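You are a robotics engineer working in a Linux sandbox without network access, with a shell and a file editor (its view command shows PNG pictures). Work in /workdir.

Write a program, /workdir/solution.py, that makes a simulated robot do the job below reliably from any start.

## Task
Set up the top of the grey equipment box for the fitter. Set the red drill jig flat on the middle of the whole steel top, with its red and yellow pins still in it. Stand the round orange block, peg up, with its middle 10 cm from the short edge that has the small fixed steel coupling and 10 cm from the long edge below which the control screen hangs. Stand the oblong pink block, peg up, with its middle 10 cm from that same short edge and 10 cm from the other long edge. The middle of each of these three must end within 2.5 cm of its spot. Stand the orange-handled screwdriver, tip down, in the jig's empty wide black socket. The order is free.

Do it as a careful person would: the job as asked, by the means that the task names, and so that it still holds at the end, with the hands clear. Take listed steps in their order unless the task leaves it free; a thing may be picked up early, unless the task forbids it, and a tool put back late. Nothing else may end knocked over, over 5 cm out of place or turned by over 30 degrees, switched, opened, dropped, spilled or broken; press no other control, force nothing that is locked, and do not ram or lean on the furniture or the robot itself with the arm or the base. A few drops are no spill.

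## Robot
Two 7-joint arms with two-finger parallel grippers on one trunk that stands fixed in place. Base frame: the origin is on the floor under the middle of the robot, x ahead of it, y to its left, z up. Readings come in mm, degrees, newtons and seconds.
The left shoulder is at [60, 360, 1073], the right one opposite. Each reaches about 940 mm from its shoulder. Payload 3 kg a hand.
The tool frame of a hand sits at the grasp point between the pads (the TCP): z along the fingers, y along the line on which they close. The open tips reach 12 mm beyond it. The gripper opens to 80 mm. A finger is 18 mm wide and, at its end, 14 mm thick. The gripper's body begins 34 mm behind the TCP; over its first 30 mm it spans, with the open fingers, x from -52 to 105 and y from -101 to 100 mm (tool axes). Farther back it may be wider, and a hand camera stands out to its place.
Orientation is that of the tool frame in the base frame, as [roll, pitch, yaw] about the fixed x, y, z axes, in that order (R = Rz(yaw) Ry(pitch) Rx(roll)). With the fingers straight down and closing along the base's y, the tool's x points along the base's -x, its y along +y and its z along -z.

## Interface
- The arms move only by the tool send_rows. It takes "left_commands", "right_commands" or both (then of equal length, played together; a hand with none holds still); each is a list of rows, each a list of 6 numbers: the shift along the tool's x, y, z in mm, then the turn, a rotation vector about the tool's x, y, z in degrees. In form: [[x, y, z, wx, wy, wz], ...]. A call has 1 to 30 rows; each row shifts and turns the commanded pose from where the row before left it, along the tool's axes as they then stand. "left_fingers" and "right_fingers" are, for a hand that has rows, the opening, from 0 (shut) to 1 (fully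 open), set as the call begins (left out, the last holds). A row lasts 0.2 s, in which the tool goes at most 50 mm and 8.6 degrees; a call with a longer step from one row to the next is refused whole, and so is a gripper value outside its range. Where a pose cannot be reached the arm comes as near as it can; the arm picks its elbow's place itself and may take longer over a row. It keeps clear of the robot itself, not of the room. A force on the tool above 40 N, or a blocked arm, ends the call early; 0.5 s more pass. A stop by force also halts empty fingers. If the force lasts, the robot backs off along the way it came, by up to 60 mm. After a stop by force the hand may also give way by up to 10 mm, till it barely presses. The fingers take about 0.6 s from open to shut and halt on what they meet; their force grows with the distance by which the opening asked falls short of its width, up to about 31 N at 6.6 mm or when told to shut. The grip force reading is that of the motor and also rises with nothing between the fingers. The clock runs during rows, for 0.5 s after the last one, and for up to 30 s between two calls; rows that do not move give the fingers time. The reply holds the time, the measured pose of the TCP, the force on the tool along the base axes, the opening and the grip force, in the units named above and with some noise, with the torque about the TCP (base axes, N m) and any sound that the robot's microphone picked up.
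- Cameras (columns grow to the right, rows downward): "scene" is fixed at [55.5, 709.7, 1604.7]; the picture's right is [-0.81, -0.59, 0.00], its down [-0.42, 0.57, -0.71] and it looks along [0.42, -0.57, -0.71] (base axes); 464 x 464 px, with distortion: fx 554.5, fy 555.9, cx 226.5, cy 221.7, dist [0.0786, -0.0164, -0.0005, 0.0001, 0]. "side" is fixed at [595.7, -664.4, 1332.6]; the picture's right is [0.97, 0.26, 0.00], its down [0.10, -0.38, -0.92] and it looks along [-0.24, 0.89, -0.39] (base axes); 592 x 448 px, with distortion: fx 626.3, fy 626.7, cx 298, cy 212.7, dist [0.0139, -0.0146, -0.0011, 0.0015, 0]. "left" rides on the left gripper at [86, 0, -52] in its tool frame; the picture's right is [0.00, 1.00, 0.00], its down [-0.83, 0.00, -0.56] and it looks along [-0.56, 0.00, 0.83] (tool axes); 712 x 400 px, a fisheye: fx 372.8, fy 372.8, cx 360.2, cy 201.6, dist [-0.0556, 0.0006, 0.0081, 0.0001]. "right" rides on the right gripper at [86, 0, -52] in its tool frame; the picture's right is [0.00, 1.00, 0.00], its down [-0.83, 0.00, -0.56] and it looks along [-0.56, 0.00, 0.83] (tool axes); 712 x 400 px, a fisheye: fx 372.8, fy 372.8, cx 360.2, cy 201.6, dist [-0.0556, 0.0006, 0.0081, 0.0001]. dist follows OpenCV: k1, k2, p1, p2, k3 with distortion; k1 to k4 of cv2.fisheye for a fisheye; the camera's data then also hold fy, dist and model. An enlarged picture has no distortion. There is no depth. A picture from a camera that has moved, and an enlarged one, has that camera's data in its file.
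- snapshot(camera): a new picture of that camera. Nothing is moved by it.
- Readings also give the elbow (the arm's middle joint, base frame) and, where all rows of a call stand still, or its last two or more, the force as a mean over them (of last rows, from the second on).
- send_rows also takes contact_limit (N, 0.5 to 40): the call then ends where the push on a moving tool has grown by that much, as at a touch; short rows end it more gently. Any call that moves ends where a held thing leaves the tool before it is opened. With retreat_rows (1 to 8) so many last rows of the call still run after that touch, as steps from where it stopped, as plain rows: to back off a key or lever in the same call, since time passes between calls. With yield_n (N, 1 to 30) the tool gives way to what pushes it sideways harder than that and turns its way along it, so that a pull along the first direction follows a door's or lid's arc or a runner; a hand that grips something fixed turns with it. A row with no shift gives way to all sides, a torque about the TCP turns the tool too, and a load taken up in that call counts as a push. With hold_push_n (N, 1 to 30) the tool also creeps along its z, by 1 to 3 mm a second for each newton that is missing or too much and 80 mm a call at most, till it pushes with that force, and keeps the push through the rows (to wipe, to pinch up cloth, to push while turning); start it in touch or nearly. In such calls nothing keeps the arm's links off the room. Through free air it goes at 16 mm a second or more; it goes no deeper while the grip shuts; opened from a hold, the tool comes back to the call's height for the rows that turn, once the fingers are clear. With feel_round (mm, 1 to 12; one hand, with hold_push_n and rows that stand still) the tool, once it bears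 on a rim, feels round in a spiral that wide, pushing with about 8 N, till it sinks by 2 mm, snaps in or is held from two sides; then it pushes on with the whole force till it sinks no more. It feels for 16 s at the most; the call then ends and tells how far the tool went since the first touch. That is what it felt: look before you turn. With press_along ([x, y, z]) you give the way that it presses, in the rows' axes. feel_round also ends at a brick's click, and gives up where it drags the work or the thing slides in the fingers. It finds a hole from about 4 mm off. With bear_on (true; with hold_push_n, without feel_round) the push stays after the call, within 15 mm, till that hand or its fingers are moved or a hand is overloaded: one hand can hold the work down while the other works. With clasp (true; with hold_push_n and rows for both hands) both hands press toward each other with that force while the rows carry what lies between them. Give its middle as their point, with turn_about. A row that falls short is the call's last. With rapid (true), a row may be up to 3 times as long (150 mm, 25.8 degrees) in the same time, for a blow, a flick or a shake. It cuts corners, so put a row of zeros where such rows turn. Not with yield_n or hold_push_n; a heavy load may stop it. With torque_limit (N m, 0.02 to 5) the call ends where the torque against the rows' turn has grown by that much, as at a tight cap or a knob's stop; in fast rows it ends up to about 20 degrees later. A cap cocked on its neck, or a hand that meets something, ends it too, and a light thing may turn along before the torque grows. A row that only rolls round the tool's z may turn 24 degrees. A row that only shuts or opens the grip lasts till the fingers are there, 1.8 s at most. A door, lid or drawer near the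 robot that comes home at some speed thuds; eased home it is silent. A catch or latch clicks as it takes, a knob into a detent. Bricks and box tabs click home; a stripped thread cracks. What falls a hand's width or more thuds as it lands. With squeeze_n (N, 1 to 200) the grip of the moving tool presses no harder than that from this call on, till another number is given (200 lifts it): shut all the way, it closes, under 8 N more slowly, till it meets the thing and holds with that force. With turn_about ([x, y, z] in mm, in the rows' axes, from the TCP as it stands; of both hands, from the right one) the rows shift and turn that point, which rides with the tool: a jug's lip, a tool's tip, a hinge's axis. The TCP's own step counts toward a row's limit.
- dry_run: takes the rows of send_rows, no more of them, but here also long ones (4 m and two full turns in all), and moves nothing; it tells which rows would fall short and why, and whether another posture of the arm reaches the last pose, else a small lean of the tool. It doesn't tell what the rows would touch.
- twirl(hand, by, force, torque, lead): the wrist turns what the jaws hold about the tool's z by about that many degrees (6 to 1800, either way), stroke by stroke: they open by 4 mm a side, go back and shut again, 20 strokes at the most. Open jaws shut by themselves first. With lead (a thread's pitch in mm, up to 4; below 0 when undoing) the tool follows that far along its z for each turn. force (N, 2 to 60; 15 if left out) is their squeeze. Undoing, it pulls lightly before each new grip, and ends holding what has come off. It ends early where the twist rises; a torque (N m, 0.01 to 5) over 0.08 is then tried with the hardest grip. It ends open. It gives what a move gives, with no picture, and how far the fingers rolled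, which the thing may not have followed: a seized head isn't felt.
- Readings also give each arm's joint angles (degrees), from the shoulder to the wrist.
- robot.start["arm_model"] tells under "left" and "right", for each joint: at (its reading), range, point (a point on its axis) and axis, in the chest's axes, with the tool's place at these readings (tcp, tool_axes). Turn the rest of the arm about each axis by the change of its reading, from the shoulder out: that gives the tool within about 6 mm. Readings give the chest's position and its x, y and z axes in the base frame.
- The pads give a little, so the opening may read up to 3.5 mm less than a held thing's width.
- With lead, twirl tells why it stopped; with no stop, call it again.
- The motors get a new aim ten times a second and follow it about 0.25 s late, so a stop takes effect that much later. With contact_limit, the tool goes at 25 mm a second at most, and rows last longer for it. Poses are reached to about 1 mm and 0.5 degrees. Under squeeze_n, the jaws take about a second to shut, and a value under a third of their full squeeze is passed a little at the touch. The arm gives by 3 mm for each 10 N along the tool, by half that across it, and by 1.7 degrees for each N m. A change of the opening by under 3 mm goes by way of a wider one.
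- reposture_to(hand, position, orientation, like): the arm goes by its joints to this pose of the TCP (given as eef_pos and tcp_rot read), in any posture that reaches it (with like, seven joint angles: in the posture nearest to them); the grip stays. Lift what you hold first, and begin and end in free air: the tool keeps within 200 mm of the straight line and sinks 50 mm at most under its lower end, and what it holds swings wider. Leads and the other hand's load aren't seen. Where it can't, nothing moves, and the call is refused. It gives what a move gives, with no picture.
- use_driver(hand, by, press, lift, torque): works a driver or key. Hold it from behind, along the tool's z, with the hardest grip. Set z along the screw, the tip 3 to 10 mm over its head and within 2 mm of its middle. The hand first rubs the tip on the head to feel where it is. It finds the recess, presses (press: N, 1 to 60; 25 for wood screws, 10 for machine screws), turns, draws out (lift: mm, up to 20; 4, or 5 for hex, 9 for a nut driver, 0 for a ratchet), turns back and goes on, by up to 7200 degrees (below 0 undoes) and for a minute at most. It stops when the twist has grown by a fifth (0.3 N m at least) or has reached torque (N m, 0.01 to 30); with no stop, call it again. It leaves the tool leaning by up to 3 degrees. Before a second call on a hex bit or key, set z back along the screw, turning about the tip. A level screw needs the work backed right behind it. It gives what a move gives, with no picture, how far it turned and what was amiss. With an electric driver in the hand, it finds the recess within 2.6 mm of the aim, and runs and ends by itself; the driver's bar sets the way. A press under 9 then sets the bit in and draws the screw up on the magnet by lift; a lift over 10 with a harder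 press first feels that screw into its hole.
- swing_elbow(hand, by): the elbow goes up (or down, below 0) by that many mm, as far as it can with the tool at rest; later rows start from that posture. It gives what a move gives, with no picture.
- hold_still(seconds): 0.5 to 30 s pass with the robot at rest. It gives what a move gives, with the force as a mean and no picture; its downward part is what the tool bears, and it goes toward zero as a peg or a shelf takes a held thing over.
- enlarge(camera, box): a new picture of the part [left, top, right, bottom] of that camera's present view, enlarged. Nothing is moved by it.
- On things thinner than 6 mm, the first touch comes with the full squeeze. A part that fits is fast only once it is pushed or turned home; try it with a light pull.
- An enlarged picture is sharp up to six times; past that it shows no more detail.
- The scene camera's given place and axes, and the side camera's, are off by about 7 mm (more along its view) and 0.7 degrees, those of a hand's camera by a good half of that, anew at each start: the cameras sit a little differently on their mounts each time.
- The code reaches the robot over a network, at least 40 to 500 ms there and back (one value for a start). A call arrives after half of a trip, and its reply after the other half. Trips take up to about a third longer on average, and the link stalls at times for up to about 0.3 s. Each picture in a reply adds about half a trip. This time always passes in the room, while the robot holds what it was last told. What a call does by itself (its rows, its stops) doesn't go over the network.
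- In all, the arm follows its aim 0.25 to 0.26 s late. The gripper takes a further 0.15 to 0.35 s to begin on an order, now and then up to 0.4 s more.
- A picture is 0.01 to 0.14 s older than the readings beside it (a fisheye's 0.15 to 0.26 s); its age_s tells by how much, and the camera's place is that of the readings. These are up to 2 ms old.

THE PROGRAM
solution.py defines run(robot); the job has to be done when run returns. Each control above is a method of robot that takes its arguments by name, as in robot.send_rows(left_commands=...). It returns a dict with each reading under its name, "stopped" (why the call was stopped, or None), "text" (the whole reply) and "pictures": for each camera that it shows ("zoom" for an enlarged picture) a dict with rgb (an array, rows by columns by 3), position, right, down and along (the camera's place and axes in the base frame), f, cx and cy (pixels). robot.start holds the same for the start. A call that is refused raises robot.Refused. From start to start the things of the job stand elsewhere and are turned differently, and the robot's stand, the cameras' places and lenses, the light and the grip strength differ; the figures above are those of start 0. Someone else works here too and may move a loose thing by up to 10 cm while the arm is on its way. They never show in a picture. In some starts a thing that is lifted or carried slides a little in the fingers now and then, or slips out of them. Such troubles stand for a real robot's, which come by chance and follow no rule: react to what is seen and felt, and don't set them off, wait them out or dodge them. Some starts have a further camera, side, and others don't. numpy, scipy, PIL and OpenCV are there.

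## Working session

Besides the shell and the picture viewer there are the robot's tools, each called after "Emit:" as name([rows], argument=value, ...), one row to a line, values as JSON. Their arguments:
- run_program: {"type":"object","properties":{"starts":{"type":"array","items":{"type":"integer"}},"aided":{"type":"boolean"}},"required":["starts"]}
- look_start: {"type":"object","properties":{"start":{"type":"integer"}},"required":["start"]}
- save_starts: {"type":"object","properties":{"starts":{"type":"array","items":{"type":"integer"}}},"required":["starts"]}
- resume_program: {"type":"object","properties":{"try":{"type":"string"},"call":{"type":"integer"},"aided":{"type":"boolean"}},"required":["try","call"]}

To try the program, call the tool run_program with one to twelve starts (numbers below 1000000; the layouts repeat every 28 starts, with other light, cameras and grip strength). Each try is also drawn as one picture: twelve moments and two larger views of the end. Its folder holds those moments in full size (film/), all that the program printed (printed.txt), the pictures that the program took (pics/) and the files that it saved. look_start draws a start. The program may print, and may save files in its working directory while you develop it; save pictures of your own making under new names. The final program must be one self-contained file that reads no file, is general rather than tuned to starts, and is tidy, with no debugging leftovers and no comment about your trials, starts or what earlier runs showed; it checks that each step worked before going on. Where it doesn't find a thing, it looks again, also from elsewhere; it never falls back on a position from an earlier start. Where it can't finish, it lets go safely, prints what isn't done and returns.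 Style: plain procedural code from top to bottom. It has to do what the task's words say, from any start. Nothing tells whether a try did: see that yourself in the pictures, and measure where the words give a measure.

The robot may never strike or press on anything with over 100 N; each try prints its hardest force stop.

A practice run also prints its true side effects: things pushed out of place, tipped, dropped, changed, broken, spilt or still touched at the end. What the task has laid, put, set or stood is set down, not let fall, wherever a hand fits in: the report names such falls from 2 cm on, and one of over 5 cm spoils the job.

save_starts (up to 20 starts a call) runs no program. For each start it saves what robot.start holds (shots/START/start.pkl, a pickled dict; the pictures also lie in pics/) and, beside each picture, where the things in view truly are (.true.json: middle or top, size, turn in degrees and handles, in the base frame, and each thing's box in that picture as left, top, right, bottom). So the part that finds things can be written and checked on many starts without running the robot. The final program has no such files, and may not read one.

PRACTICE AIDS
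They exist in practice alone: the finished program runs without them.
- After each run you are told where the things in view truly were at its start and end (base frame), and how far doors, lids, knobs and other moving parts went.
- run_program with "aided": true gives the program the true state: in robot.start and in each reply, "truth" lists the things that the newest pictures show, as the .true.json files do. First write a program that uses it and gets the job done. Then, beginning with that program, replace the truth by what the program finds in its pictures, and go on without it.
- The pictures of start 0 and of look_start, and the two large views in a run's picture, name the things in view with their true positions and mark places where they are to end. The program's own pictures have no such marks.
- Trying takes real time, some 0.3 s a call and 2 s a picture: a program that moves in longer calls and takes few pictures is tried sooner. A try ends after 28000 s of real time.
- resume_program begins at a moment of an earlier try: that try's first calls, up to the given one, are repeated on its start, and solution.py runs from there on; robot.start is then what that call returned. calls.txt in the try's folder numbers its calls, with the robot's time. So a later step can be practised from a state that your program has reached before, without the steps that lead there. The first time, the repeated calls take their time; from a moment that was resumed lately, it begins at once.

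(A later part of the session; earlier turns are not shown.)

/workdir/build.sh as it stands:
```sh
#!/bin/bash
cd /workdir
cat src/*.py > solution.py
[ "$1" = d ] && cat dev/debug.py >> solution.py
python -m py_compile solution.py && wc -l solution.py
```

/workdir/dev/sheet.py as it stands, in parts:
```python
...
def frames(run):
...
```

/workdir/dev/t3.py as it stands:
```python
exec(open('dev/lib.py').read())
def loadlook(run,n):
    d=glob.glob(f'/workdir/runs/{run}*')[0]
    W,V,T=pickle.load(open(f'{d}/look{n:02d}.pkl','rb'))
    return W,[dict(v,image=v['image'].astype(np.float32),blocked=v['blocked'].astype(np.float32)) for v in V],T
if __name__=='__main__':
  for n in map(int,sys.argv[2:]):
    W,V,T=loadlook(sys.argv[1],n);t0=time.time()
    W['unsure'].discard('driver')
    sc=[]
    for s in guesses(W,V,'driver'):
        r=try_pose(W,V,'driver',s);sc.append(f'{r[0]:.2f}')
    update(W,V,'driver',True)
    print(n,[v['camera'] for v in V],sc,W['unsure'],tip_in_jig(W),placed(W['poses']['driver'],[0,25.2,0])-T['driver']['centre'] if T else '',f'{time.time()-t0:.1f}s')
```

```bash
cd /workdir; cat src/f_plan.py
```

```text
# ---------------------------------------------------------------- planning

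# Opening before the grip, widths read when held, weight (N), places for the middle of the pads
# with their costs, and turns about the vertical that a carry may give the thing.
GRIPS = {
    "round": {"opening": 80, "held": (72, 79), "weight": 3, "turns": (0,),
              "places": [(0, 0, 49, 0), (0, 0, 53, 6)]},
    "jig": {"opening": 46, "held": (24.3, 29.5), "weight": 12, "turns": (0, -20, 20, -45, 45),
            "places": [(0, 0, 40.3, 0)]},
    "oblong": {"opening": 80, "held": (66, 73.5), "weight": 2.5, "turns": (0, -30, 30, -60, 60, -90, 90),
               "places": [(x, 0, z, abs(x) / 3 + z - 45) for x in (0, -8, 8) for z in (45, 49, 53)]},
    "driver": {"opening": 44, "held": (23, 32), "weight": 2.5, "turns": (0, -45, 45, -90, 90),
               "places": [(0, y, 2, abs(y - 3) / 2) for y in (3, -7, 13, -20, 26)]},
}
LOAD_POINTS = {name: thing_points(name) for name in (*JOB, "room for the hand")}
# Heights of the screwdriver's tip: over the rim before it goes in; over the socket's floor with the
# collar just clear of the rim, and once the collar is in.
TIP_HOVER, COLLAR_CLEAR, SEATED = 18.0, 12.0, 3.8


def goal(world, name):
    """A thing's pose on its spot, turned as it is now."""
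    pose = world["poses"][name]
    return moved(pose, placed(world["top"], SPOTS[name]) - pose[:3, 3])


def turn_tip_down(driver):
    """The rotation vector that would bring the screwdriver upright."""
    axis = np.cross(driver[:3, 1], [0, 0, -1])
    sine = max(np.linalg.norm(axis), 1e-9)
    return axis / sine * np.degrees(np.arctan2(sine, -driver[2, 1]))


def tip_in_jig(world):
    """The screwdriver's tip measured from the floor of the socket, and the angle of its lean."""
    driver = world["poses"]["driver"]
    return placed(driver, TIP) - placed(world["poses"]["jig"], SOCKET_FLOOR), np.linalg.norm(turn_tip_down(driver))


def in_place(world, name):
    if name not in world["poses"] or name == "driver" and "jig" not in world["poses"]:
        return False
    if name == "driver":
        tip, lean = tip_in_jig(world)
        return np.linalg.norm(tip[:2]) < 13 and tip[2] < SEATED + 1 and lean < 22
    return np.linalg.norm(difference(world["poses"][name], goal(world, name))[0]) < 15


def riders(world, name):
    """The things that move when this one is carried."""
    return [name, "driver"] if name == "jig" and in_place(world, "driver") else [name]


def bystanders(world, name):
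    return [(thing, pose) for thing, pose in world["poses"].items() if thing not in riders(world, name)]


def hand_gaps(world, things, poses, name):
    """Distances from the hand, open for the named thing, to things and to the top itself."""
    body, fingers = placed(poses, HAND_POINTS), placed(poses, finger_points(GRIPS[name]["opening"]))
    lowest = np.minimum(body[..., 2].min(-1), fingers[..., 2].min(-1))
    return np.concatenate([gaps(things, body), gaps(things, fingers, SHAPES[name][0]),
                           np.minimum(lowest - world["height"] + 1, FAR)[None]])


def strain(room):
    """Cost of working that near to a joint's limit."""
    return np.where(room > 3, 80 / np.clip(room, 3, 30), np.inf)


def grasp_options(world, name):
    """For each hand the poses in which it can grip a thing, with joint angles and costs."""
    pose, places = world["poses"][name], np.array(GRIPS[name]["places"])
    headings = {"oblong": (0, 180), "driver": (-90, 90)}.get(name, range(0, 360, 15))
    place, headings, tilts = combinations(range(len(places)), headings, (0, -10, 10, -20, 20, -27, 27))
    grasps = (frame(placed(pose, places[place, :3])) @ hand_down(azimuth(pose[:3, 1]) - 90 + headings, tilts)
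              @ frame([0, 0, -PAD_MIDDLE]))
    distances = hand_gaps(world, world["poses"].items(), grasps, name)
    costs = crowding(distances) + places[place, 3] + 0.2 * np.abs(tilts) * (name != "driver")
    for failed in world["failed grasps"]:
        shift, spin = difference(failed, grasps)
        costs += 15 * (np.linalg.norm(shift, axis=1) < 20) * (np.linalg.norm(spin, axis=1) < 14)
    grasps, costs = grasps[distances.min(0) > 0.5], costs[distances.min(0) > 0.5]
    options = {}
    for hand in HANDS if len(grasps) else ():
        joints, room = inverse(world["arms"][hand], grasps)
        room = np.minimum(room, inverse(world["arms"][hand], above(world, hand, grasps)[0], joints, 12)[1])
        if (room > 3).any():
            options[hand] = grasps[room > 3], joints[room > 3], (costs + strain(room))[room > 3]
    return options


def top_grid(world, anchor, spacing):
    """Places in a square grid through anchor that lie on the top."""
    line = np.arange(-720, 721, spacing)
    grid = anchor + combinations(line, line, [0]).T @ world["top"][:3, :3].T
    return grid[inside_top(world["top"], grid) > min(40, inside_top(world["top"], anchor) - 1)]


def route(world, name, hand, grasp, shift, turn, joints, end_joints):
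    """The lowest way to carry a gripped thing round the others: poses of the hand and the cost, or None."""
    pose = world["poses"][name]
    start = pose[:3, 3]
    cells = np.vstack([start, start + shift, top_grid(world, start, 16)]) - start
    gone, left = np.linalg.norm(cells, axis=1), np.linalg.norm(cells - shift, axis=1)
    share = (gone / (gone + left + 1e-6))[:, None]

    def carried(shifts, shares):
        return frame(start + shifts, upward(turn) * shares) @ frame(-start)

    moves = carried(cells, share)
    room = inverse(world["arms"][hand], moves @ grasp, joints + (end_joints - joints) * share, 15)[1]
    load = np.vstack([placed(pose, LOAD_POINTS[name]), placed(grasp, np.vstack([HAND_POINTS, finger_points(80)]))])
    pairs = cKDTree(cells).query_pairs(24, output_type="ndarray")
    lengths = np.linalg.norm(cells[pairs[:, 0]] - cells[pairs[:, 1]], axis=1) + 1
    near_rim = np.maximum(70 - inside_top(world["top"], start + cells), 0) / 15
    for lift in (9, 21, 35, 51, 68, 100):
        low = load[load[:, 2] + lift < skyline(world) + FAR] + upward(lift)
        distances = gaps(bystanders(world, name), placed(moves, low))
        least = distances.min(0)
        needed = np.minimum(5, np.minimum(least[0] - 1 + gone / 12, least[1] - 1 + left / 12))
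        costs = np.where(least >= needed, crowding(distances) + strain(room) + near_rim, np.inf)
        weights = lengths * costs[pairs].mean(1)
        usable = np.isfinite(weights)
        graph = coo_matrix((weights[usable], pairs[usable].T), (len(cells),) * 2)
        totals, previous = csgraph.dijkstra(graph, False, 1, True)
        if np.isfinite(totals[0]):
            way = [0]
            while way[-1] != 1:
                way.append(previous[way[-1]])
            way = np.c_[cells, share][way]
            way[1:-1] = (way[:-2] + way[1:-1] + way[2:]) / 3
            return carried(way[:, :3] + upward(lift), way[:, 3:]) @ grasp, 0.6 * (lift - 9) + totals[0] / 600
    return None


def plan_carry(world, name, options, spots, spot_costs):
    """The best way to move a thing to one of the spots, or None."""
    pose, candidates = world["poses"][name], []
    for hand, (grasps, joints, costs) in options.items():
        grip, spot, turn = combinations(range(len(grasps)), range(len(spots)), GRIPS[name]["turns"])
        moves = frame(spots[spot], upward(turn)) @ frame(-pose[:3, 3])
        ends = moves @ grasps[grip]
        end_joints, room = inverse(world["arms"][hand], ends, joints[grip], 22)
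        totals = costs[grip] + spot_costs[spot] + strain(room) + 0.06 * np.abs(turn)
        best = np.argsort(totals)[:min(200, (room > 3).sum())]
        if len(best):
            others = bystanders(world, name)
            distances = np.concatenate([hand_gaps(world, others, ends[best], name)[:-1],
                                        gaps(others, placed(moves[best] @ pose, LOAD_POINTS[name]))])
            totals = totals[best] + crowding(distances)
            shifts = spots[spot] - pose[:3, 3]
            candidates += [(total, hand, grasps[grip[i]], shifts[i], turn[i], joints[grip[i]], end_joints[i])
                           for total, i, gap in zip(totals, best, distances.min(0)) if gap > 2]
    candidates.sort(key=lambda candidate: candidate[0])
    plan, tried = None, []
    for total, hand, grasp, shift, turn, joints, end_joints in candidates:
        if len(tried) == 8 or plan and total > plan["cost"] - 8:
            break
        if all(np.abs(np.r_[joints, end_joints] - earlier).max() > 9 for earlier in tried):
            tried.append(np.r_[joints, end_joints])
            found = route(world, name, hand, grasp, shift, turn, joints, end_joints)
            if found and (not plan or total + found[1] < plan["cost"]):
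                plan = {"name": name, "hand": hand, "grasp": grasp, "joints": joints,
                        "way": found[0], "cost": total + found[1]}
    return plan


def claims(world, name):
    """What a thing must keep clear of: the others, and the room to grip the screwdriver while it lies."""
    things = bystanders(world, name)
    if name != "driver" and "driver" in world["poses"] and not in_place(world, "driver"):
        things.append(("room for the hand", world["poses"]["driver"]))
    return things


def plan_aside(world, name, options):
    """Move a thing to a free place that both arms reach well and that is nobody else's spot."""
    pose = world["poses"][name]
    spots = top_grid(world, pose[:3, 3], 20)
    spots[:, 2] = world["height"] + HANDLE_RADIUS * (name == "driver")
    things = claims(world, name)
    things += [(thing, goal(world, thing)) for thing in SPOTS if thing != name and thing in world["poses"]]
    points = np.vstack([LOAD_POINTS[name], *[LOAD_POINTS["room for the hand"]] * (name == "driver")])
    distances = gaps(things, placed(moved(pose, spots - pose[:3, 3]), points))
    reach = np.max([np.linalg.norm((spots - arm["point"][0])[:, :2], axis=1) for arm in world["arms"].values()], 0)
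    way = np.linalg.norm(spots - pose[:3, 3], axis=1)
    near_rim = np.maximum(80 - inside_top(world["top"], spots), 0)
    costs = crowding(distances) + np.maximum(reach - 760, 0) / 6 + near_rim / 5 + way / 50
    if name in SPOTS:
        costs += np.linalg.norm(spots - goal(world, name)[:3, 3], axis=1) / 25
    chosen = []
    for index in np.argsort(costs):
        if distances[:, index].min() > 6 and way[index] > 15 and len(chosen) < 8:
            if all(np.linalg.norm(spots[index] - spots[earlier]) > 55 for earlier in chosen):
                chosen.append(index)
    return plan_carry(world, name, options, spots[chosen], costs[chosen]) if chosen else None


def plan_stand(world, options):
    """The best way to turn the screwdriver tip down and bring it over the socket, or None."""
    pose, jig = world["poses"]["driver"], world["poses"]["jig"]
    start, pitch = pose[:3, 3], turn_tip_down(pose)
    hover = placed(jig, SOCKET_RIM) + upward(TIP_HOVER + TIP[1])
    seated = placed(jig, SOCKET_FLOOR) + upward(TIP[1])
    first_turns = (0, -40, 40, -80, 80) if np.linalg.norm(pitch) > 45 else (0,)
    for lift, extra in (22, 0), (60, 0), (100, 50):
        raised = np.r_[start[:2], max(start[2], world["height"] + HANDLE_RADIUS + lift)]
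        upright = np.r_[start[:2], hover[2] + extra]
        shares = np.linspace(0, 1, 7)
        turning, crossing = np.linspace(raised, upright, 7), np.linspace(upright, hover + upward(extra), 7)
        places = np.vstack([turning, crossing, hover, seated])
        plan = None
        for hand, (grasps, joints, costs) in options.items():
            grip, first, second = combinations(range(len(grasps)), first_turns, range(-90, 91, 30))
            pitches = np.outer(np.r_[shares, [1] * 9], pitch)
            yaws = np.outer(first, np.r_[shares, [1] * 9]) + np.outer(second, np.r_[[0] * 7, shares, 1, 1])
            moves = frame(places, upward(yaws)) @ frame(spin=pitches) @ frame(-start)
            ways, angles = moves @ grasps[grip, None], joints[grip]
            ways = np.concatenate([ways, drawn_back(ways[:, -1:])], 1)
            alive, least_room = np.arange(len(grip)), np.full(len(grip), 90.0)
            for step in range(ways.shape[1]):
                if len(alive):
                    new_angles, room = inverse(world["arms"][hand], ways[alive, step], angles[alive], 10)
                    smooth = np.abs(new_angles - angles[alive]).max(1) < 40
                    angles[alive] = new_angles
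                    least_room[alive] = np.minimum(least_room[alive], np.where(smooth, room, -1))
                    alive = alive[least_room[alive] > 3]
            level = np.degrees(np.arcsin(-ways[:, -1, 2, 2]))
            tip_hidden = ways[:, -1, 2, 0] > 0
            totals = costs[grip] + 2 * strain(least_room) + 0.05 * (np.abs(first) + np.abs(second))
            totals += 0.4 * (27 - level) + 3 * tip_hidden
            best = np.argsort(totals)[:min(60, len(alive))]
            if not len(best):
                continue
            others = bystanders(world, "driver")
            load = placed(moves[best, :-1] @ pose, LOAD_POINTS["driver"])
            distances = np.vstack([hand_gaps(world, others, ways[best], "driver").min(-1), gaps(others, load).min(-1),
                                   np.minimum(load[..., 2].min((1, 2)) - world["height"], FAR)])
            totals = np.where(distances.min(0) > 5, totals[best] + crowding(distances), np.inf)
            if totals.min() < (plan["cost"] if plan else np.inf):
                index = best[totals.argmin()]
                plan = {"name": "driver", "hand": hand, "grasp": grasps[grip[index]], "joints": joints[grip[index]],
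                        "turning": ways[index, :7], "crossing": ways[index, 7:-2], "cost": totals.min()}
        if plan:
            return plan
    return None


def in_the_way(world, name):
    """The loose things that take up a thing's spot or, for the screwdriver, the room to grip it."""
    if name == "driver":
        points = placed(world["poses"][name], LOAD_POINTS["room for the hand"])
    else:
        points = placed(goal(world, name), LOAD_POINTS[name])
    things = [thing for thing, pose in claims(world, name) if gaps([(thing, pose)], points).min() < 3]
    return [thing for thing in JOB if thing in things or thing == "driver" and "room for the hand" in things]


def next_plan(world, open_jobs):
    """Move a thing to its spot if that can be done; else move one aside, to make room or to pass it on."""
    names = [name for name in open_jobs if name in SPOTS] or ["driver"] * ("jig" not in world["unsure"])
    aside = []
    for name in names:
        plan, blockers = None, in_the_way(world, name)
        if name == "driver":
            plan = plan_stand(world, grasp_options(world, name))
        elif not blockers:
            plan = plan_carry(world, name, grasp_options(world, name), goal(world, name)[None, :3, 3], np.zeros(1))
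        if plan:
            return plan
        aside += [*blockers, name]
    for name in dict.fromkeys(aside):
        plan = name not in world["unsure"] and plan_aside(world, name, grasp_options(world, name))
        if plan:
            return plan
    return None
```

```bash
cd /workdir; cat src/g_act.py; cat dev/debug.py
```

```text
# ---------------------------------------------------------------- handling

def holds(world, hand, name):
    narrowest, widest = GRIPS[name]["held"]
    return narrowest < world["reading"][hand + "_width"] < widest


def let_go(world, hand, name):
    """Open the fingers and take the hand clear."""
    world["holding"] = None
    set_fingers(world, hand, np.clip(world["reading"][hand + "_width"] + 24, GRIPS[name]["opening"], 80))
    pose = drawn_back(grip_pose(world, hand))
    follow(world, hand, [pose], 8)
    follow(world, hand, [above(world, hand, pose)[0]])


def pick(world, plan):
    """Look at the thing from just above it and, if all is as planned for, grip it."""
    name, hand, planned = plan["name"], plan["hand"], dict(world["poses"])
    clear, high = above(world, hand, plan["grasp"])
    if not park(world, other(hand)):
        return False
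    if miss(world, hand, clear) > 130 or miss(world, hand, above(world, hand, grip_pose(world, hand))[0]) > 5:
        if not travel(world, hand, high, inverse(world["arms"][hand], high[None], plan["joints"])[0][0]):
            world["failed grasps"].append(plan["grasp"])
            return False
    world["parked"].discard(hand)
    follow(world, hand, [clear], **{hand + "_fingers": GRIPS[name]["opening"] / 80})
    if not look(world, [name]):
        return False
    if any(differs(thing, planned.get(thing, frame()), pose) for thing, pose in world["poses"].items()):
        return False

    shift, spin = difference(planned[name], world["poses"][name])
    grasp = moved(plan["grasp"], shift, spin * [0, 0, name != "round"])
    if not reach_round(world, hand, grasp):
        world["failed grasps"].append(grasp)
        return False
    set_fingers(world, hand, 0)
    if not holds(world, hand, name):
        let_go(world, hand, name)
        return False
    world["holding"] = hand, riders(world, name)
    return True


def reach_round(world, hand, grasp):
    """Lower the open fingers round a thing, slowly at the end. If they meet something, rise again."""
    over, near = (moved(grasp, upward(rise)) for rise in (max(grip_pose(world, hand)[2, 3] - grasp[2, 3], 25), 25))
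    if settle(world, hand, over) and follow(world, hand, [near], 5, contact_limit=5) and settle(world, hand, near):
        follow(world, hand, [grasp], 2, contact_limit=5)
    if miss(world, hand, grasp) < 6:
        return True
    follow(world, hand, [over], 15)
    return False


def set_down(world, hand, name, depth):
    """Lower a thing until the top takes its weight, let go and look where it is."""
    if holds(world, hand, name):
        lowest = moved(grip_pose(world, hand), upward(-depth - 14))
        follow(world, hand, [lowest], 2, contact_limit=GRIPS[name]["weight"] + 3)
    pose, load = world["poses"][name], world["holding"][1]
    place = [*pose[:2, 3], world["height"] + HANDLE_RADIUS * (name == "driver")]
    world["poses"][name] = frame(place, upward(azimuth(pose[:3, 1]) - 90))
    let_go(world, hand, name)
    look(world, load)


def back_off(world, hand, name, way, lift):
    """Go back along the way to the nearest place where the carried thing can stand clear of the others."""
    here = grip_pose(world, hand)
    passed = way[np.linalg.norm(difference(here, way)[0], axis=1).argmin()::-1]
    load = placed(passed @ np.linalg.inv(here) @ world["poses"][name], LOAD_POINTS[name]) - upward(lift)
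    clear = np.append(gaps(bystanders(world, name), load).min(0) > 8, True)
    follow(world, hand, passed[:clear.argmax() + 1], 10)


def carry(world, plan):
    """If the thing sits in the fingers as planned, lift it, take it along the planned way and set it down.

    A light bump on the way, as when the thing has slid down, ends the carry so that it is gripped anew.
    """
    name, hand, start = plan["name"], plan["hand"], grip_pose(world, plan["hand"])
    expected = world["poses"][name]
    update(world, take_views(world, [hand]), name, False)
    if np.linalg.norm(difference(expected, world["poses"][name])[0]) > 15:
        let_go(world, hand, name)
        return
    world["poses"][name] = expected
    fading = np.linspace(1, 0, len(plan["way"]))[:, None]
    shift, spin = difference(plan["grasp"], start)
    way = moved(plan["way"], shift * fading, spin * fading)
    lifted = follow(world, hand, way[:1], 6) and holds(world, hand, name)
    arrived = lifted and follow(world, hand, way, contact_limit=3)
    if holds(world, hand, name) and not arrived:
        world["failed grasps"].append(start)
        back_off(world, hand, name, way, way[0, 2, 3] - start[2, 3])
    set_down(world, hand, name, grip_pose(world, hand)[2, 3] - start[2, 3])


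def watch_driver(world, hand, doubt):
    """See how the screwdriver sits in the fingers. True if it is still held.

    A sideways slip of its tip by less than doubt is put down to the pictures.
    """
    gripped = world["poses"]["driver"]
    if not holds(world, hand, "driver"):
        return False
    if not look(world, ["driver"], world["cameras"], placed(gripped, TIP * 0.6)):
        return False
    slip = placed(world["poses"]["driver"], TIP) - placed(gripped, TIP)
    slide = gripped[:3, 1] * (gripped[:3, 1] @ slip)
    if np.linalg.norm(slip - slide) < doubt:
        world["poses"]["driver"] = moved(gripped, slide)
    return holds(world, hand, "driver")


def seat_driver(world, hand):
    """Lower the tip into the socket, trying round about where the collar lands on the rim. True once it is in."""
    driver, floor = world["poses"]["driver"], placed(world["poses"]["jig"], SOCKET_FLOOR)
    seated = frame(floor + upward(TIP[1]), turn_tip_down(driver)) @ frame(-driver[:3, 3]) @ grip_pose(world, hand)
    hover, low = moved(seated, SOCKET_RIM - SOCKET_FLOOR + upward(TIP_HOVER)), moved(seated, upward(COLLAR_CLEAR))
    rings = [(0, 0), *((3, angle) for angle in range(0, 360, 60)), *((5.5, angle) for angle in range(0, 360, 36))]
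    if settle(world, hand, hover) and follow(world, hand, [low], 3, contact_limit=4):
        for radius, angle in rings:
            pose = moved(low, placed(frame(spin=upward(angle)), [radius, 0, 0]))
            settle(world, hand, pose)
            follow(world, hand, [moved(pose, upward(-COLLAR_CLEAR - 5))], 1.5, contact_limit=4)
            if tip_in_jig(world)[0][2] > SEATED and angle == 0 and not watch_driver(world, hand, 30):
                break
            if not holds(world, hand, "driver"):
                break
            if tip_in_jig(world)[0][2] < SEATED:
                return True
            follow(world, hand, [pose], 4)
    if holds(world, hand, "driver"):
        follow(world, hand, [moved(grip_pose(world, hand), upward(hover[2, 3] - grip_pose(world, hand)[2, 3]))], 8)
    return False


def stand_driver(world, hand):
    """Turn the gripped screwdriver tip down and stand it in the socket; failing that, lay it back."""
    start, passed = grip_pose(world, hand), []
    for doubt in (6, 6, 6, 0, 0, 0):
        if not watch_driver(world, hand, doubt):
            break
        tip, lean = tip_in_jig(world)
        if np.linalg.norm(tip[:2]) < 10 and lean < 5:
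            if seat_driver(world, hand):
                let_go(world, hand, "driver")
                return
        else:
            joints = np.array([world["reading"][hand + "_joint angles"]], float)
            plan = plan_stand(world, {hand: (grip_pose(world, hand)[None], joints, np.zeros(1))})
            if not plan:
                break
            way = plan["turning"] if lean > 45 else plan["crossing"]
            passed.append(way[0])
            if not follow(world, hand, way, 20):
                break
            passed += list(way[1:])
    if holds(world, hand, "driver"):
        world["failed grasps"].append(start)
        follow(world, hand, passed[::-1], 20)
    set_down(world, hand, "driver", grip_pose(world, hand)[2, 3] - start[2, 3])


# ---------------------------------------------------------------- the job

def pins_seen(world, views):
    """Whether the pictures show the yellow and the red cap above their bushes."""
    shown = []
    for cap, hues in ([0, 0, 73], (0.6, 1.3)), ([0, -65, 88], (-0.3, 0.35)):
        votes = []
        for view in views:
            grid = ground_grid(placed(world["poses"]["jig"], cap), 4, world["height"] + cap[2], 2.0)
            pixels = project(world, view, grid)
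            if in_sight(view, grid, pixels).all():
                red, green, blue = np.median(sample(view["image"], pixels), (0, 1))
                votes.append(red > 1.15 * blue and hues[0] < (green - blue) / (red - blue) < hues[1])
        shown.append(2 * sum(votes) >= len(votes) > 0)
    return all(shown)


def find_top(world):
    """Survey from more and more sides until the top and its coupling are found."""
    views = [make_view(world, camera, picture) for camera, picture in world["reading"]["pictures"].items()]
    for hand in HANDS:
        park(world, hand)
    views += take_views(world, world["cameras"])
    return any(survey(world, views, swing) for swing in (0, 30, -60))


def work(world):
    """Do whatever is open, one thing at a time, until a last look with both hands clear finds nothing to do."""
    searches, checked = 0, False
    for _ in range(30):
        lost = [name for name in JOB if name in world["unsure"]]
        open_jobs = [name for name in JOB if name not in lost and not in_place(world, name)]
        if lost and searches < 4:
            look_elsewhere(world, lost[0], searches)
            searches += 1
            continue
        plan = open_jobs and next_plan(world, open_jobs)
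        if plan:
            checked = False
            if pick(world, plan):
                if "way" in plan:
                    carry(world, plan)
                else:
                    stand_driver(world, plan["hand"])
                searches *= bool(lost)
        elif checked:
            return
        else:
            for hand in HANDS:
                park(world, hand)
            look(world, JOB, world["cameras"])
            checked = True


def run(robot):
    start = robot.start
    world = {"robot": robot, "reading": start, "cameras": list(start["pictures"]),
             "arms": {hand: read_arm(start, hand) for hand in HANDS},
             "mounts": {camera: np.zeros(6) for camera in start["pictures"]},
             "pad shifts": {hand: frame() for hand in HANDS},
             "height": TOP_HEIGHT, "middle": np.array([600.0, 0.0, TOP_HEIGHT]),
             "poses": {}, "unsure": set(), "parked": set(), "failed grasps": [], "holding": None}
    found = False
    try:
        found = find_top(world)
        if found:
            work(world)
    except robot.Refused as refusal:
        print("Stopped, as the robot refused a call:", refusal)
        if world["holding"]:
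            hand, load = world["holding"]
            set_down(world, hand, load[0], 120)
    for hand in HANDS:
        park(world, hand)

    if not found:
        print("Not done: the top of the box and its coupling were not found, so nothing was moved.")
        return
    problems = [f"the {TITLES[name]} is not seen in its place" for name in JOB
                if name in world["unsure"] or not in_place(world, name)]
    if "jig" in world["poses"] and not pins_seen(world, take_views(world, HANDS)):
        problems.append("the two pins are not seen in the jig")
    print("Not done: " + "; ".join(problems) + "." if problems else "Done: all four things are in their places.")


# ================= debug =================
import time as _time, pickle as _pickle, traceback as _tb
np.set_printoptions(precision=1,suppress=True,linewidth=200)
_D={'truth':{},'n':0,'t0':_time.time()}
_NM={'drill jig':'jig','round locating nest':'round','oblong locating nest':'oblong','torque driver':'driver','sealed kit pack':'packs'}
_CEN={'jig':[0,0,21],'round':[0,0,41.5],'oblong':[0,0,41.5],'driver':[0,25.2,0],'packs':[0,0,26]}
def _log(*a):
    with open('log.txt','a') as f: print(f"[{_D['W']['reading']['clock'] if 'W' in _D else 0:.0f}s/{_time.time()-_D['t0']:.0f}]",*a,file=f)
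def _truth(r):
    for t in r.get('truth',[]) or []:
        if t['name'] in _NM:_D['truth'][_NM[t['name']]]=t
def _wrap(name,after,before=None):
    f=globals()[name]
    def g(*a,**k):
        _D['W']=a[0]
        c=before(*a,**k) if before else None
        r=f(*a,**k);after(r,c,*a,**k);return r
    globals()[name]=g
def _errs(W,names=FACES):
    o=''
    for n in names:
        if n in W['poses'] and n in _D['truth']:
            t=_D['truth'][n];d=placed(W['poses'][n],_CEN[n])-t['centre']
            o+=f" {n}{'?' if n in W['unsure'] else ''} {d if n=='driver' else d[:2]}"+(f" tilt{t['tilt']}" if t.get('tilt') else '')
    return o
def _cmd(r,c,W,name,**k):
    _truth(r)
    if r.get('stopped'):
        h='left' if 'left_commands' in k or k.get('hand')=='left' else 'right'
        _log('    stop',name,h,str(r['stopped'])[:150],np.array(r[h+'_eef_pos']),r[h+'_ft_force'],r[h+'_torque'],r[h+'_width'])
    for key in r:
        if 'sound' in key or 'heard' in key:_log('    sound',r[key])
_wrap('command',_cmd)
def _tv(r,c,W,*a,**k):
    _D['n']+=1
    keep={k:v for k,v in W.items() if k not in('robot','reading')};keep['reading']={k:v for k,v in W['reading'].items() if k not in('pictures','text')}
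    _pickle.dump((keep,[dict(v,image=v['image'].astype(np.uint8),blocked=v['blocked'].astype(np.uint16)) for v in r],dict(_D['truth'])),open(f"look{_D['n']:02d}.pkl",'wb'))
_wrap('take_views',_tv)
_mv=make_view
_sc={}
def _tp(r,c,W,views,name,*a,**k):_sc.setdefault(name,[]).append(f'{r[0]:.2f}/{r[1]}')
_wrap('try_pose',_tp)
def _lk(r,c,W,wanted,*a,**k):
    _log('  look',_D['n'],wanted,r,' '.join(f"{n}:{v[0]}{'>'+max(v) if len(v)>1 else ''}" for n,v in _sc.items()),'|',_errs(W))
    if 'driver' in wanted and 'jig' in W['poses'] and W['poses']['driver'][2,1]<-.5:_log('     tip',*tip_in_jig(W))
_wrap('look',_lk,lambda *a,**k:_sc.clear())
_wrap('look_elsewhere',_lk,lambda *a,**k:_sc.clear())
def _sv(r,c,W,*a):
    _log('survey',r,_errs(W),'height',round(W['height'],1),'pads',[p[:3,3] for p in W['pad shifts'].values()],'top',W['middle'],round(float(azimuth(W['top'][:3,0])),1) if r else None)
_wrap('survey',_sv)
def _pl(p,c,W,*a):
    if not p:return _log('NO PLAN',a)
    g=p['grasp'];o=f"PLAN {p['name']} {p['hand']} h{(azimuth(g[:3,1])+90)%360-180:.0f} t{np.degrees(np.arcsin(-g[2,0])):.0f} at{g[:3,3]} c{p['cost']:.0f}"
    if 'way' in p:w=p['way'];o+=f" lift{w[0][2,3]-g[2,3]:.0f} turn{difference(g,w[-1])[1][2]:.0f} to{w[-1][:2,3]}"
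    else:e=p['crossing'][-1];o+=f" az{azimuth(e[:3,2]):.0f} lev{np.degrees(np.arcsin(-e[2,2])):.0f} cam{'UP' if e[2,0]>0 else 'DN'}"
    _log(o)
_wrap('next_plan',_pl)
def _fo(r,c,W,h,poses,*a,**k):
    s,w=difference(grip_pose(W,h),poses[-1])
    if not r and not W['reading']['stopped'] or r and miss(W,h,poses[-1])>5:_log('    follow',r,h,s,w,W['reading'][h+'_joint angles'],W['reading']['text'][-200:] if not r else '')
_wrap('follow',_fo)
_wrap('travel',lambda r,c,W,h,p,q:r or _log('    TRAVEL FAILED',h,p[:3,3],q,grip_pose(W,h)[:3,3]))
_wrap('reach_round',lambda r,c,W,h,g:_log('  reach',r,*difference(grip_pose(W,h),g)))
_wrap('set_fingers',lambda r,c,W,h,o:_log('  fingers',h,o,'->',r,W['reading'][h+'_gripper_force'],W['reading'][h+'_ft_force']))
_wrap('pick',lambda r,c,W,p:r or _log('  pick gave up'))
_wrap('plan_stand',lambda r,c,W,o:_log('  plan_stand',r and round(r['cost'])))
_wrap('back_off',lambda r,c,W,h,n,*a:_log('  BACK_OFF',n,c,'->',grip_pose(W,h)[:3,3],W['reading'][h+'_width'],_errs(W,[n,'jig']),_D['truth'].get(n,{}).get('centre')),lambda W,h,*a:grip_pose(W,h)[:3,3])
_wrap('seat_driver',lambda r,c,W,h:_log('  seat',r))
def _up(r,c,W,V,name,wanted,*a):
    if len(V)==1 and W['holding'] and W['holding'][1][0]==name and not wanted:_log('  gripcheck',_D['n'],name,*difference(c,W['poses'][name]),_sc.get(name),_errs(W,[name]))
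_wrap('update',_up,lambda W,V,name,*a:(_sc.pop(name,0) if len(V)==1 else 0,W['poses'].get(name))[1])
_run=run
def run(robot):
    _truth(robot.start)
    if 0 and int(robot.start['pictures']['scene']['rgb'].sum())%2:robot.start['pictures'].pop('side',None);_log('no side')
    try:_run(robot)
    except Exception:
        print(_tb.format_exc()[-900:])
    _log('END')
```

```bash
cd /workdir; ls runs/024_start303 | head -20; cat runs/024_start303/printed.txt; wc -l runs/024_start303/calls.txt; cut -c1-140 runs/024_start303/calls.txt | sed -n '185,290p'; cat dev/sheet.py; cat dev/sub.py
```

```text
calls.txt
film
film.png
pics
printed.txt
solution.py
Done: all four things are in their places.
305 runs/024_start303/calls.txt
185 344.3 s send_rows
186 347.5 s reposture_to
187 349.8 s reposture_to
188 351.0 s send_rows
189 352.1 s hold_still
190 352.2 s snapshot
191 352.4 s snapshot
192 353.5 s send_rows
193 354.3 s send_rows
194 355.1 s send_rows
195 358.6 s send_rows
196 359.4 s send_rows
197 360.2 s send_rows
198 361.0 s send_rows
199 364.3 s send_rows
200 365.8 s send_rows
201 366.9 s hold_still
202 367.0 s snapshot
203 367.3 s enlarge
204 367.5 s snapshot
205 367.7 s enlarge
206 367.9 s snapshot
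207 368.1 s snapshot
208 368.3 s enlarge
209 374.1 s send_rows
210 375.3 s hold_still
211 375.4 s snapshot
212 375.6 s enlarge
213 375.8 s snapshot
214 376.0 s enlarge
215 376.2 s snapshot
216 376.4 s snapshot
217 376.7 s enlarge
218 381.9 s send_rows
219 383.0 s hold_still
220 383.1 s snapshot
221 383.4 s enlarge
222 383.6 s snapshot
223 383.8 s enlarge
224 384.0 s snapshot
225 384.2 s snapshot
226 384.4 s enlarge
227 392.7 s send_rows
228 393.9 s send_rows
229 397.2 s send_rows
230 398.4 s send_rows
231 399.8 s send_rows
232 401.1 s send_rows
233 402.2 s hold_still
234 402.3 s snapshot
235 402.5 s snapshot
236 408.4 s send_rows
237 411.2 s reposture_to
238 414.3 s reposture_to
239 415.5 s send_rows
240 416.6 s hold_still
241 416.8 s snapshot
242 417.0 s snapshot
243 423.4 s send_rows
244 426.2 s reposture_to
245 429.3 s reposture_to
246 430.7 s send_rows
247 431.8 s hold_still
248 431.9 s snapshot
249 432.1 s snapshot
250 434.0 s send_rows
251 434.8 s send_rows
252 435.6 s send_rows
253 439.1 s send_rows
254 439.9 s send_rows
255 440.7 s send_rows
256 441.6 s send_rows
257 444.8 s send_rows
258 446.5 s send_rows
259 447.6 s hold_still
260 447.8 s snapshot
261 448.0 s enlarge
262 448.2 s snapshot
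263 448.4 s enlarge
264 448.6 s snapshot
265 448.8 s snapshot
266 449.1 s enlarge
267 454.3 s send_rows
268 455.4 s hold_still
269 455.6 s snapshot
270 455.8 s enlarge
271 456.0 s snapshot
272 456.2 s enlarge
273 456.4 s snapshot
274 456.6 s snapshot
275 456.9 s enlarge
276 461.0 s send_rows
277 462.1 s hold_still
278 462.2 s snapshot
279 462.4 s enlarge
280 462.7 s snapshot
281 462.9 s enlarge
282 463.1 s snapshot
283 463.3 s snapshot
284 463.5 s enlarge
285 465.0 s send_rows
286 465.9 s send_rows
287 466.7 s send_rows
288 470.5 s send_rows
289 471.3 s send_rows
290 472.2 s send_rows
# contact sheet of the working hand's pictures after the survey
import sys,glob,json,numpy as np
from PIL import Image,ImageDraw
def frames(run):
    d=glob.glob(f'runs/{run}*')[0];out=[]
    for f in sorted(glob.glob(d+'/pics/*.json')):
        cam=f[:-5].split('_')[-1]
        if cam not in('left','right'):continue
        j=json.load(open(f));p=np.array(j['position']);r,dn,al=(np.array(j[k]) for k in('right','down','along'))
        x=-0.83*dn-0.56*al;z=-0.56*dn+0.83*al;tcp=p-86*x+52*z
        out.append((f[:-5]+'.png',cam,tcp,z))
    return out
if __name__=='__main__':
    F=[f for f in frames(sys.argv[1]) if f[2][2]<1040 or f[3][2]>-0.7 and f[2][2]<1100];W,H=256,144
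    out=Image.new('RGB',(5*W,H*((len(F)+4)//5)))
    for i,(f,cam,tcp,z) in enumerate(F):
        im=Image.open(f).convert('RGB');w,h=im.size
        t=im.crop((w*.14,h*.14,w*.86,h*.86+0)).resize((W,H),Image.LANCZOS);ImageDraw.Draw(t).text((3,3),f"{f.split('/')[-1][:5]} {tcp.round().astype(int)}",fill='yellow',stroke_width=1,stroke_fill='black');out.paste(t,(i%5*W,i//5*H))
    out.save('/tmp/sheet.png');print(len(F))
def sub(path,old,new):
    import glob
    path=glob.glob(f'/workdir/src/{path}*')[0] if len(path)==1 else path
    s=open(path).read(); assert s.count(old)==1,(path,old,s.count(old)); open(path,'w').write(s.replace(old,new))
def swap(path,start,end,new):
    import glob
    path=glob.glob(f'/workdir/src/{path}*')[0]
    s=open(path).read();a=s.index(start);b=s.index(end,a) if end else len(s);open(path,'w').write(s[:a]+new+s[b:])
```

```bash
cd /workdir; ls runs/024_start303/pics | grep png | tr '\n' ' '; python - <<'E'
import sys;sys.path.insert(0,'dev')
from sheet import frames
for f,c,t,z in frames('024_start303'):
    n=int(f.split('/')[-1][:3])
    if n>180:print(f.split('/')[-1],t.round(),z.round(2))
E
```

```text
000_left.png 000_right.png 000_scene.png 000_side.png 005_scene.png 006_right.png 007_left.png 008_side.png 012_right.png 015_right.png 019_right.png 022_right.png 027_left.png 031_left.png 035_left.png 038_left.png 043_left.png 044_right.png 057_left.png 068_left.png 069_right.png 072_left.png 073_right.png 084_left.png 093_left.png 094_right.png 100_left.png 101_right.png 114_left.png 123_left.png 124_right.png 130_left.png 131_right.png 142_left.png 153_left.png 154_right.png 161_left.png 162_right.png 171_right.png 181_left.png 182_right.png 188_left.png 189_right.png 200_right.png 209_left.png 210_right.png 217_left.png 218_right.png 230_scene.png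 231_zoom.png 232_right.png 233_zoom.png 234_left.png 235_side.png 236_zoom.png 239_scene.png 240_zoom.png 241_right.png 242_zoom.png 243_left.png 244_side.png 245_zoom.png 248_scene.png 249_zoom.png 250_right.png 251_zoom.png 252_left.png 253_side.png 254_zoom.png 262_left.png 263_right.png 270_left.png 271_right.png 278_left.png 279_right.png 290_scene.png 291_zoom.png 292_right.png 293_zoom.png 294_left.png 295_side.png 296_zoom.png 299_scene.png 300_zoom.png 301_right.png 302_zoom.png 303_left.png 304_side.png 305_zoom.png 308_scene.png 309_zoom.png 310_right.png 311_zoom.png 312_left.png 313_side.png 314_zoom.png 330_scene.png 331_right.png 332_left.png 333_side.png 335_left.png 336_right.png 181_left.png [ 420.  545. 1267.] [ 0.25 -0.35 -0.9 ]
182_right.png [752. -87. 977.] [ 0.35  0.   -0.94]
188_left.png [ 420.  544. 1267.] [ 0.25 -0.35 -0.9 ]
189_right.png [736. -85. 975.] [ 0.17  0.   -0.99]
200_right.png [734. -87. 921.] [ 0.17  0.   -0.99]
209_left.png [ 420.  545. 1267.] [ 0.25 -0.35 -0.9 ]
210_right.png [ 868. -151.  977.] [ 0.17  0.   -0.99]
217_left.png [601.  66. 979.] [ 0.01 -0.46 -0.89]
218_right.png [ 421. -401. 1265.] [ 0.24  0.35 -0.91]
232_right.png [ 421. -401. 1265.] [ 0.24  0.35 -0.91]
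234_left.png [601.  67. 885.] [ 0.   -0.46 -0.89]
241_right.png [ 421. -401. 1265.] [ 0.24  0.35 -0.91]
243_left.png [ 600.   76. 1027.] [ 0.58  0.67 -0.46]
250_right.png [ 421. -401. 1265.] [ 0.24  0.35 -0.91]
252_left.png [ 749.  155. 1024.] [ 0.58  0.67 -0.46]
262_left.png [602.  65. 977.] [ 0.   -0.46 -0.89]
263_right.png [ 421. -401. 1265.] [ 0.24  0.35 -0.91]
270_left.png [ 421.  544. 1266.] [ 0.25 -0.34 -0.91]
271_right.png [604.  62. 977.] [ 0.   -0.45 -0.9 ]
278_left.png [600.  67. 978.] [-0.    0.34 -0.94]
279_right.png [ 421. -401. 1265.] [ 0.24  0.35 -0.91]
292_right.png [ 421. -401. 1265.] [ 0.24  0.35 -0.91]
294_left.png [604.  67. 884.] [-0.01  0.34 -0.94]
301_right.png [ 421. -401. 1265.] [ 0.24  0.35 -0.91]
303_left.png [ 602.   70. 1036.] [-0.01 -0.94 -0.34]
310_right.png [ 421. -401. 1265.] [ 0.24  0.35 -0.91]
312_left.png [ 754.  162. 1035.] [-0.01 -0.94 -0.34]
331_right.png [ 421. -401. 1265.] [ 0.24  0.35 -0.91]
332_left.png [ 420.  544. 1267.] [ 0.25 -0.34 -0.91]
335_left.png [ 420.  544. 1267.] [ 0.25 -0.34 -0.91]
336_right.png [ 421. -401. 1265.] [ 0.24  0.35 -0.91]
```

```bash
cd /workdir; python - <<'E'
from PIL import Image,ImageDraw
d='runs/024_start303/pics/'
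N=['217_left','234_left','243_left','252_left','262_left','271_right','278_left','294_left','303_left']
W,H=500,281
o=Image.new('RGB',(3*W,3*H))
for i,n in enumerate(N):
    t=Image.open(d+n+'.png').convert('RGB').resize((W,H));ImageDraw.Draw(t).text((3,3),n,fill='yellow',stroke_width=1,stroke_fill='black');o.paste(t,(i%3*W,i//3*H))
o.save('/tmp/a.png')
N=['231_zoom','236_zoom','240_zoom','245_zoom','249_zoom','254_zoom','300_zoom','305_zoom']
W=H=300
o=Image.new('RGB',(4*W,2*H))
for i,n in enumerate(N):
    t=Image.open(d+n+'.png').convert('RGB').resize((W,H));ImageDraw.Draw(t).text((3,3),n,fill='yellow',stroke_width=1,stroke_fill='black');o.paste(t,(i%4*W,i//4*H))
o.save('/tmp/b.png')
E
```

```text
(no output)
```

View /tmp/a.png

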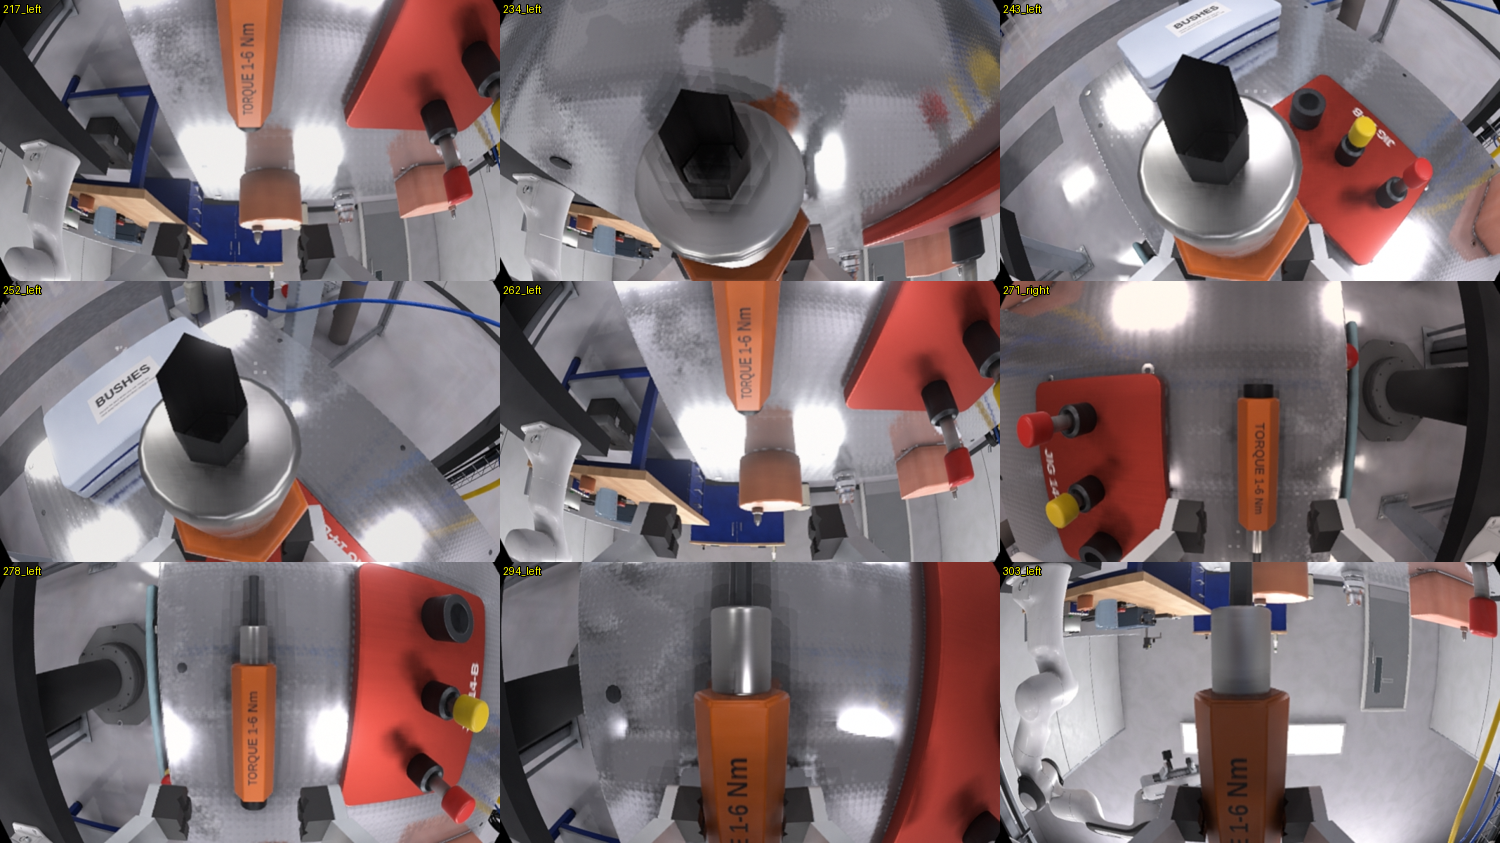

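View /tmp/b.png

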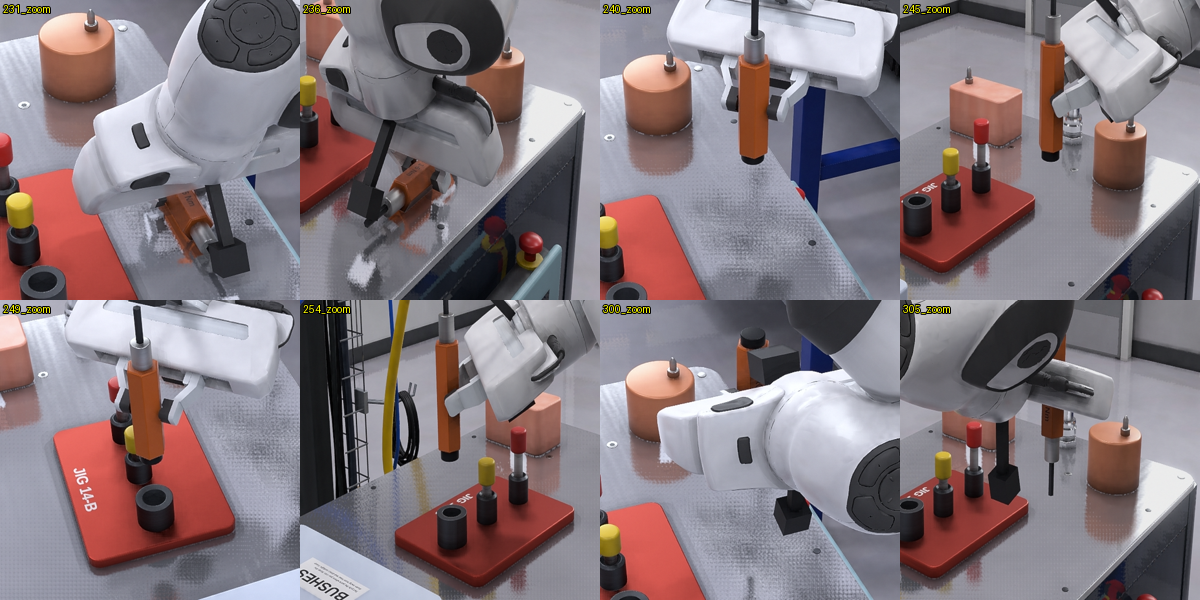

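```bash
cd /workdir; ./build.sh d; cat dev/t5.py; cat dev/lg.sh
```

```text
1507 solution.py
exec(open('dev/t3.py').read().split("if __name__")[0])
CEN={'jig':[0,0,21],'round':[0,0,41.5],'oblong':[0,0,41.5],'driver':[0,25.2,0],'packs':[0,0,26]}
aim_camera=lambda *a:False
def resurvey(run):
    W,V,T=loadlook(run,1);views=list(V)
    import re
    first=int(re.search(r'look (\d+)',open(glob.glob(f'runs/{run}*/log.txt')[0]).read())[1])
    for n in range(2,first):
        _,V,T=loadlook(run,n);views+=V
    W['holding']=None;t0=time.time();ok=survey(W,views,0)
    o=f'{run} {ok} h{W["height"]:.1f} '
    for n in JOB:o+=f"{n} {np.linalg.norm((placed(W['poses'][n],CEN[n])-T[n]['centre'])[:2]):.1f} "
    top=frame([*T['jig']['centre'][:2],866],[0,0,T['jig']['yaw']])@frame([-110,-50,0]);o+='top '+err(W['top'],top)+' goals '+' '.join('%.1f'%np.linalg.norm((placed(top,SPOTS[n])-placed(W['top'],SPOTS[n]))[:2]) for n in SPOTS)
    for c in W['cameras']:
        r=fit(W,[v for v in views if v['camera']==c],dict(W['poses']),list(JOB),(2,),FIXED);a=np.sum(list(r.values()),0);o+=f' | {c} {a[0]/max(a[1],1):.2f}'
    print(o,f'{time.time()-t0:.0f}s',flush=True);return W
if __name__=='__main__':
    for d in sorted(sum((glob.glob(f'runs/{a}*') for a in sys.argv[1:]),[])):
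        W=resurvey(d[5:]);pickle.dump({k:W[k] for k in('mounts','height','pad shifts')},open(d+'/recal.pkl','wb'))
#!/bin/bash
# compact log
sed -E 's/stopped in row ([0-9]+) \((left|right) hand\): the force on the tool changed by as much as was asked; the commanded pose now lies on the row.s line, as far along as ?t?h?e?/touch r\1/; s/; the commanded pose is now the m[a-z ]*//; s/send_rows //; s/ +/ /g; s/\[ /[/g' runs/$1*/log.txt | cut -c1-${2:-200}
```

Emit:
run_program(starts=[303], aided=true)

```text
start 303: the program ran to its end; ended at 355 s after 198 calls; force stops 0; side effects: none; picture: runs/025_start303/film.png
truly, at the start (base frame, mm): drill jig middle [862.0, 140.0, 887.0], turned 0.0 degrees; equipment box top top [752.0, 40.0, 866.0], turned 0.0 degrees; round locating nest middle [578.0, 360.0, 907.0], turned 0.0 degrees; oblong locating nest middle [917.0, 365.0, 907.0], turned 1.0 degrees; torque driver middle [602.0, 90.0, 879.0], turned 0.0 degrees; jig's bush socket top [862.0, 205.0, 867.0], turned 0.0 degrees; coupling dust cap middle [748.0, -215.0, 909.0], turned 0.0 degrees; sealed kit pack middle [743.0, 355.0, 906.0], turned 1.0 degrees; pendant stop button middle [509.0, -30.0, 803.0], slid to 0.0 (shut 0.0, open 5.0); sealed kit pack middle [741.0, 355.0, 879.0], turned 0.0 degrees; pendant power switch middle [509.0, 150.0, 795.0], turned to 90.0 degrees (shut 0.0, open 90.0); red locating pin middle [862.0, 75.0, 919.0], turned 0.0 degrees
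truly, at the end (base frame, mm): drill jig middle [750.0, 93.0, 887.0], turned -1.0 degrees; equipment box top top [752.0, 40.0, 866.0], turned 0.0 degrees; round locating nest middle [627.0, -151.0, 907.0], turned 0.0 degrees; oblong locating nest middle [877.0, -150.0, 907.0], turned 1.0 degrees; torque driver middle [751.0, 165.0, 951.0], turned -1.0 degrees; jig's bush socket top [751.0, 158.0, 867.0], turned -1.0 degrees
truly, parts that move: pendant stop button slides from 0 (shut) to 5 (open) mm: 0 at the start, 0 to 0 on the way, 0 at the end; pendant power switch turns from 0 (shut) to 90 (open) degrees: 90 at the start, 90 to 90 on the way, 90 at the end; antenna turns from 0 (shut) to 180 (open) degrees: 0 at the start, 0 to 0 on the way, 0 at the end; emergency stop button slides from 0 (shut) to 6 (open) mm: 0 at the start, 0 to 0 on the way, 0 at the end; equipment box door turns from 0 (shut) to 110 (open) degrees: 0 at the start, 0 to 0 on the way, 0 at the end
Done: all four things are in their places.
```

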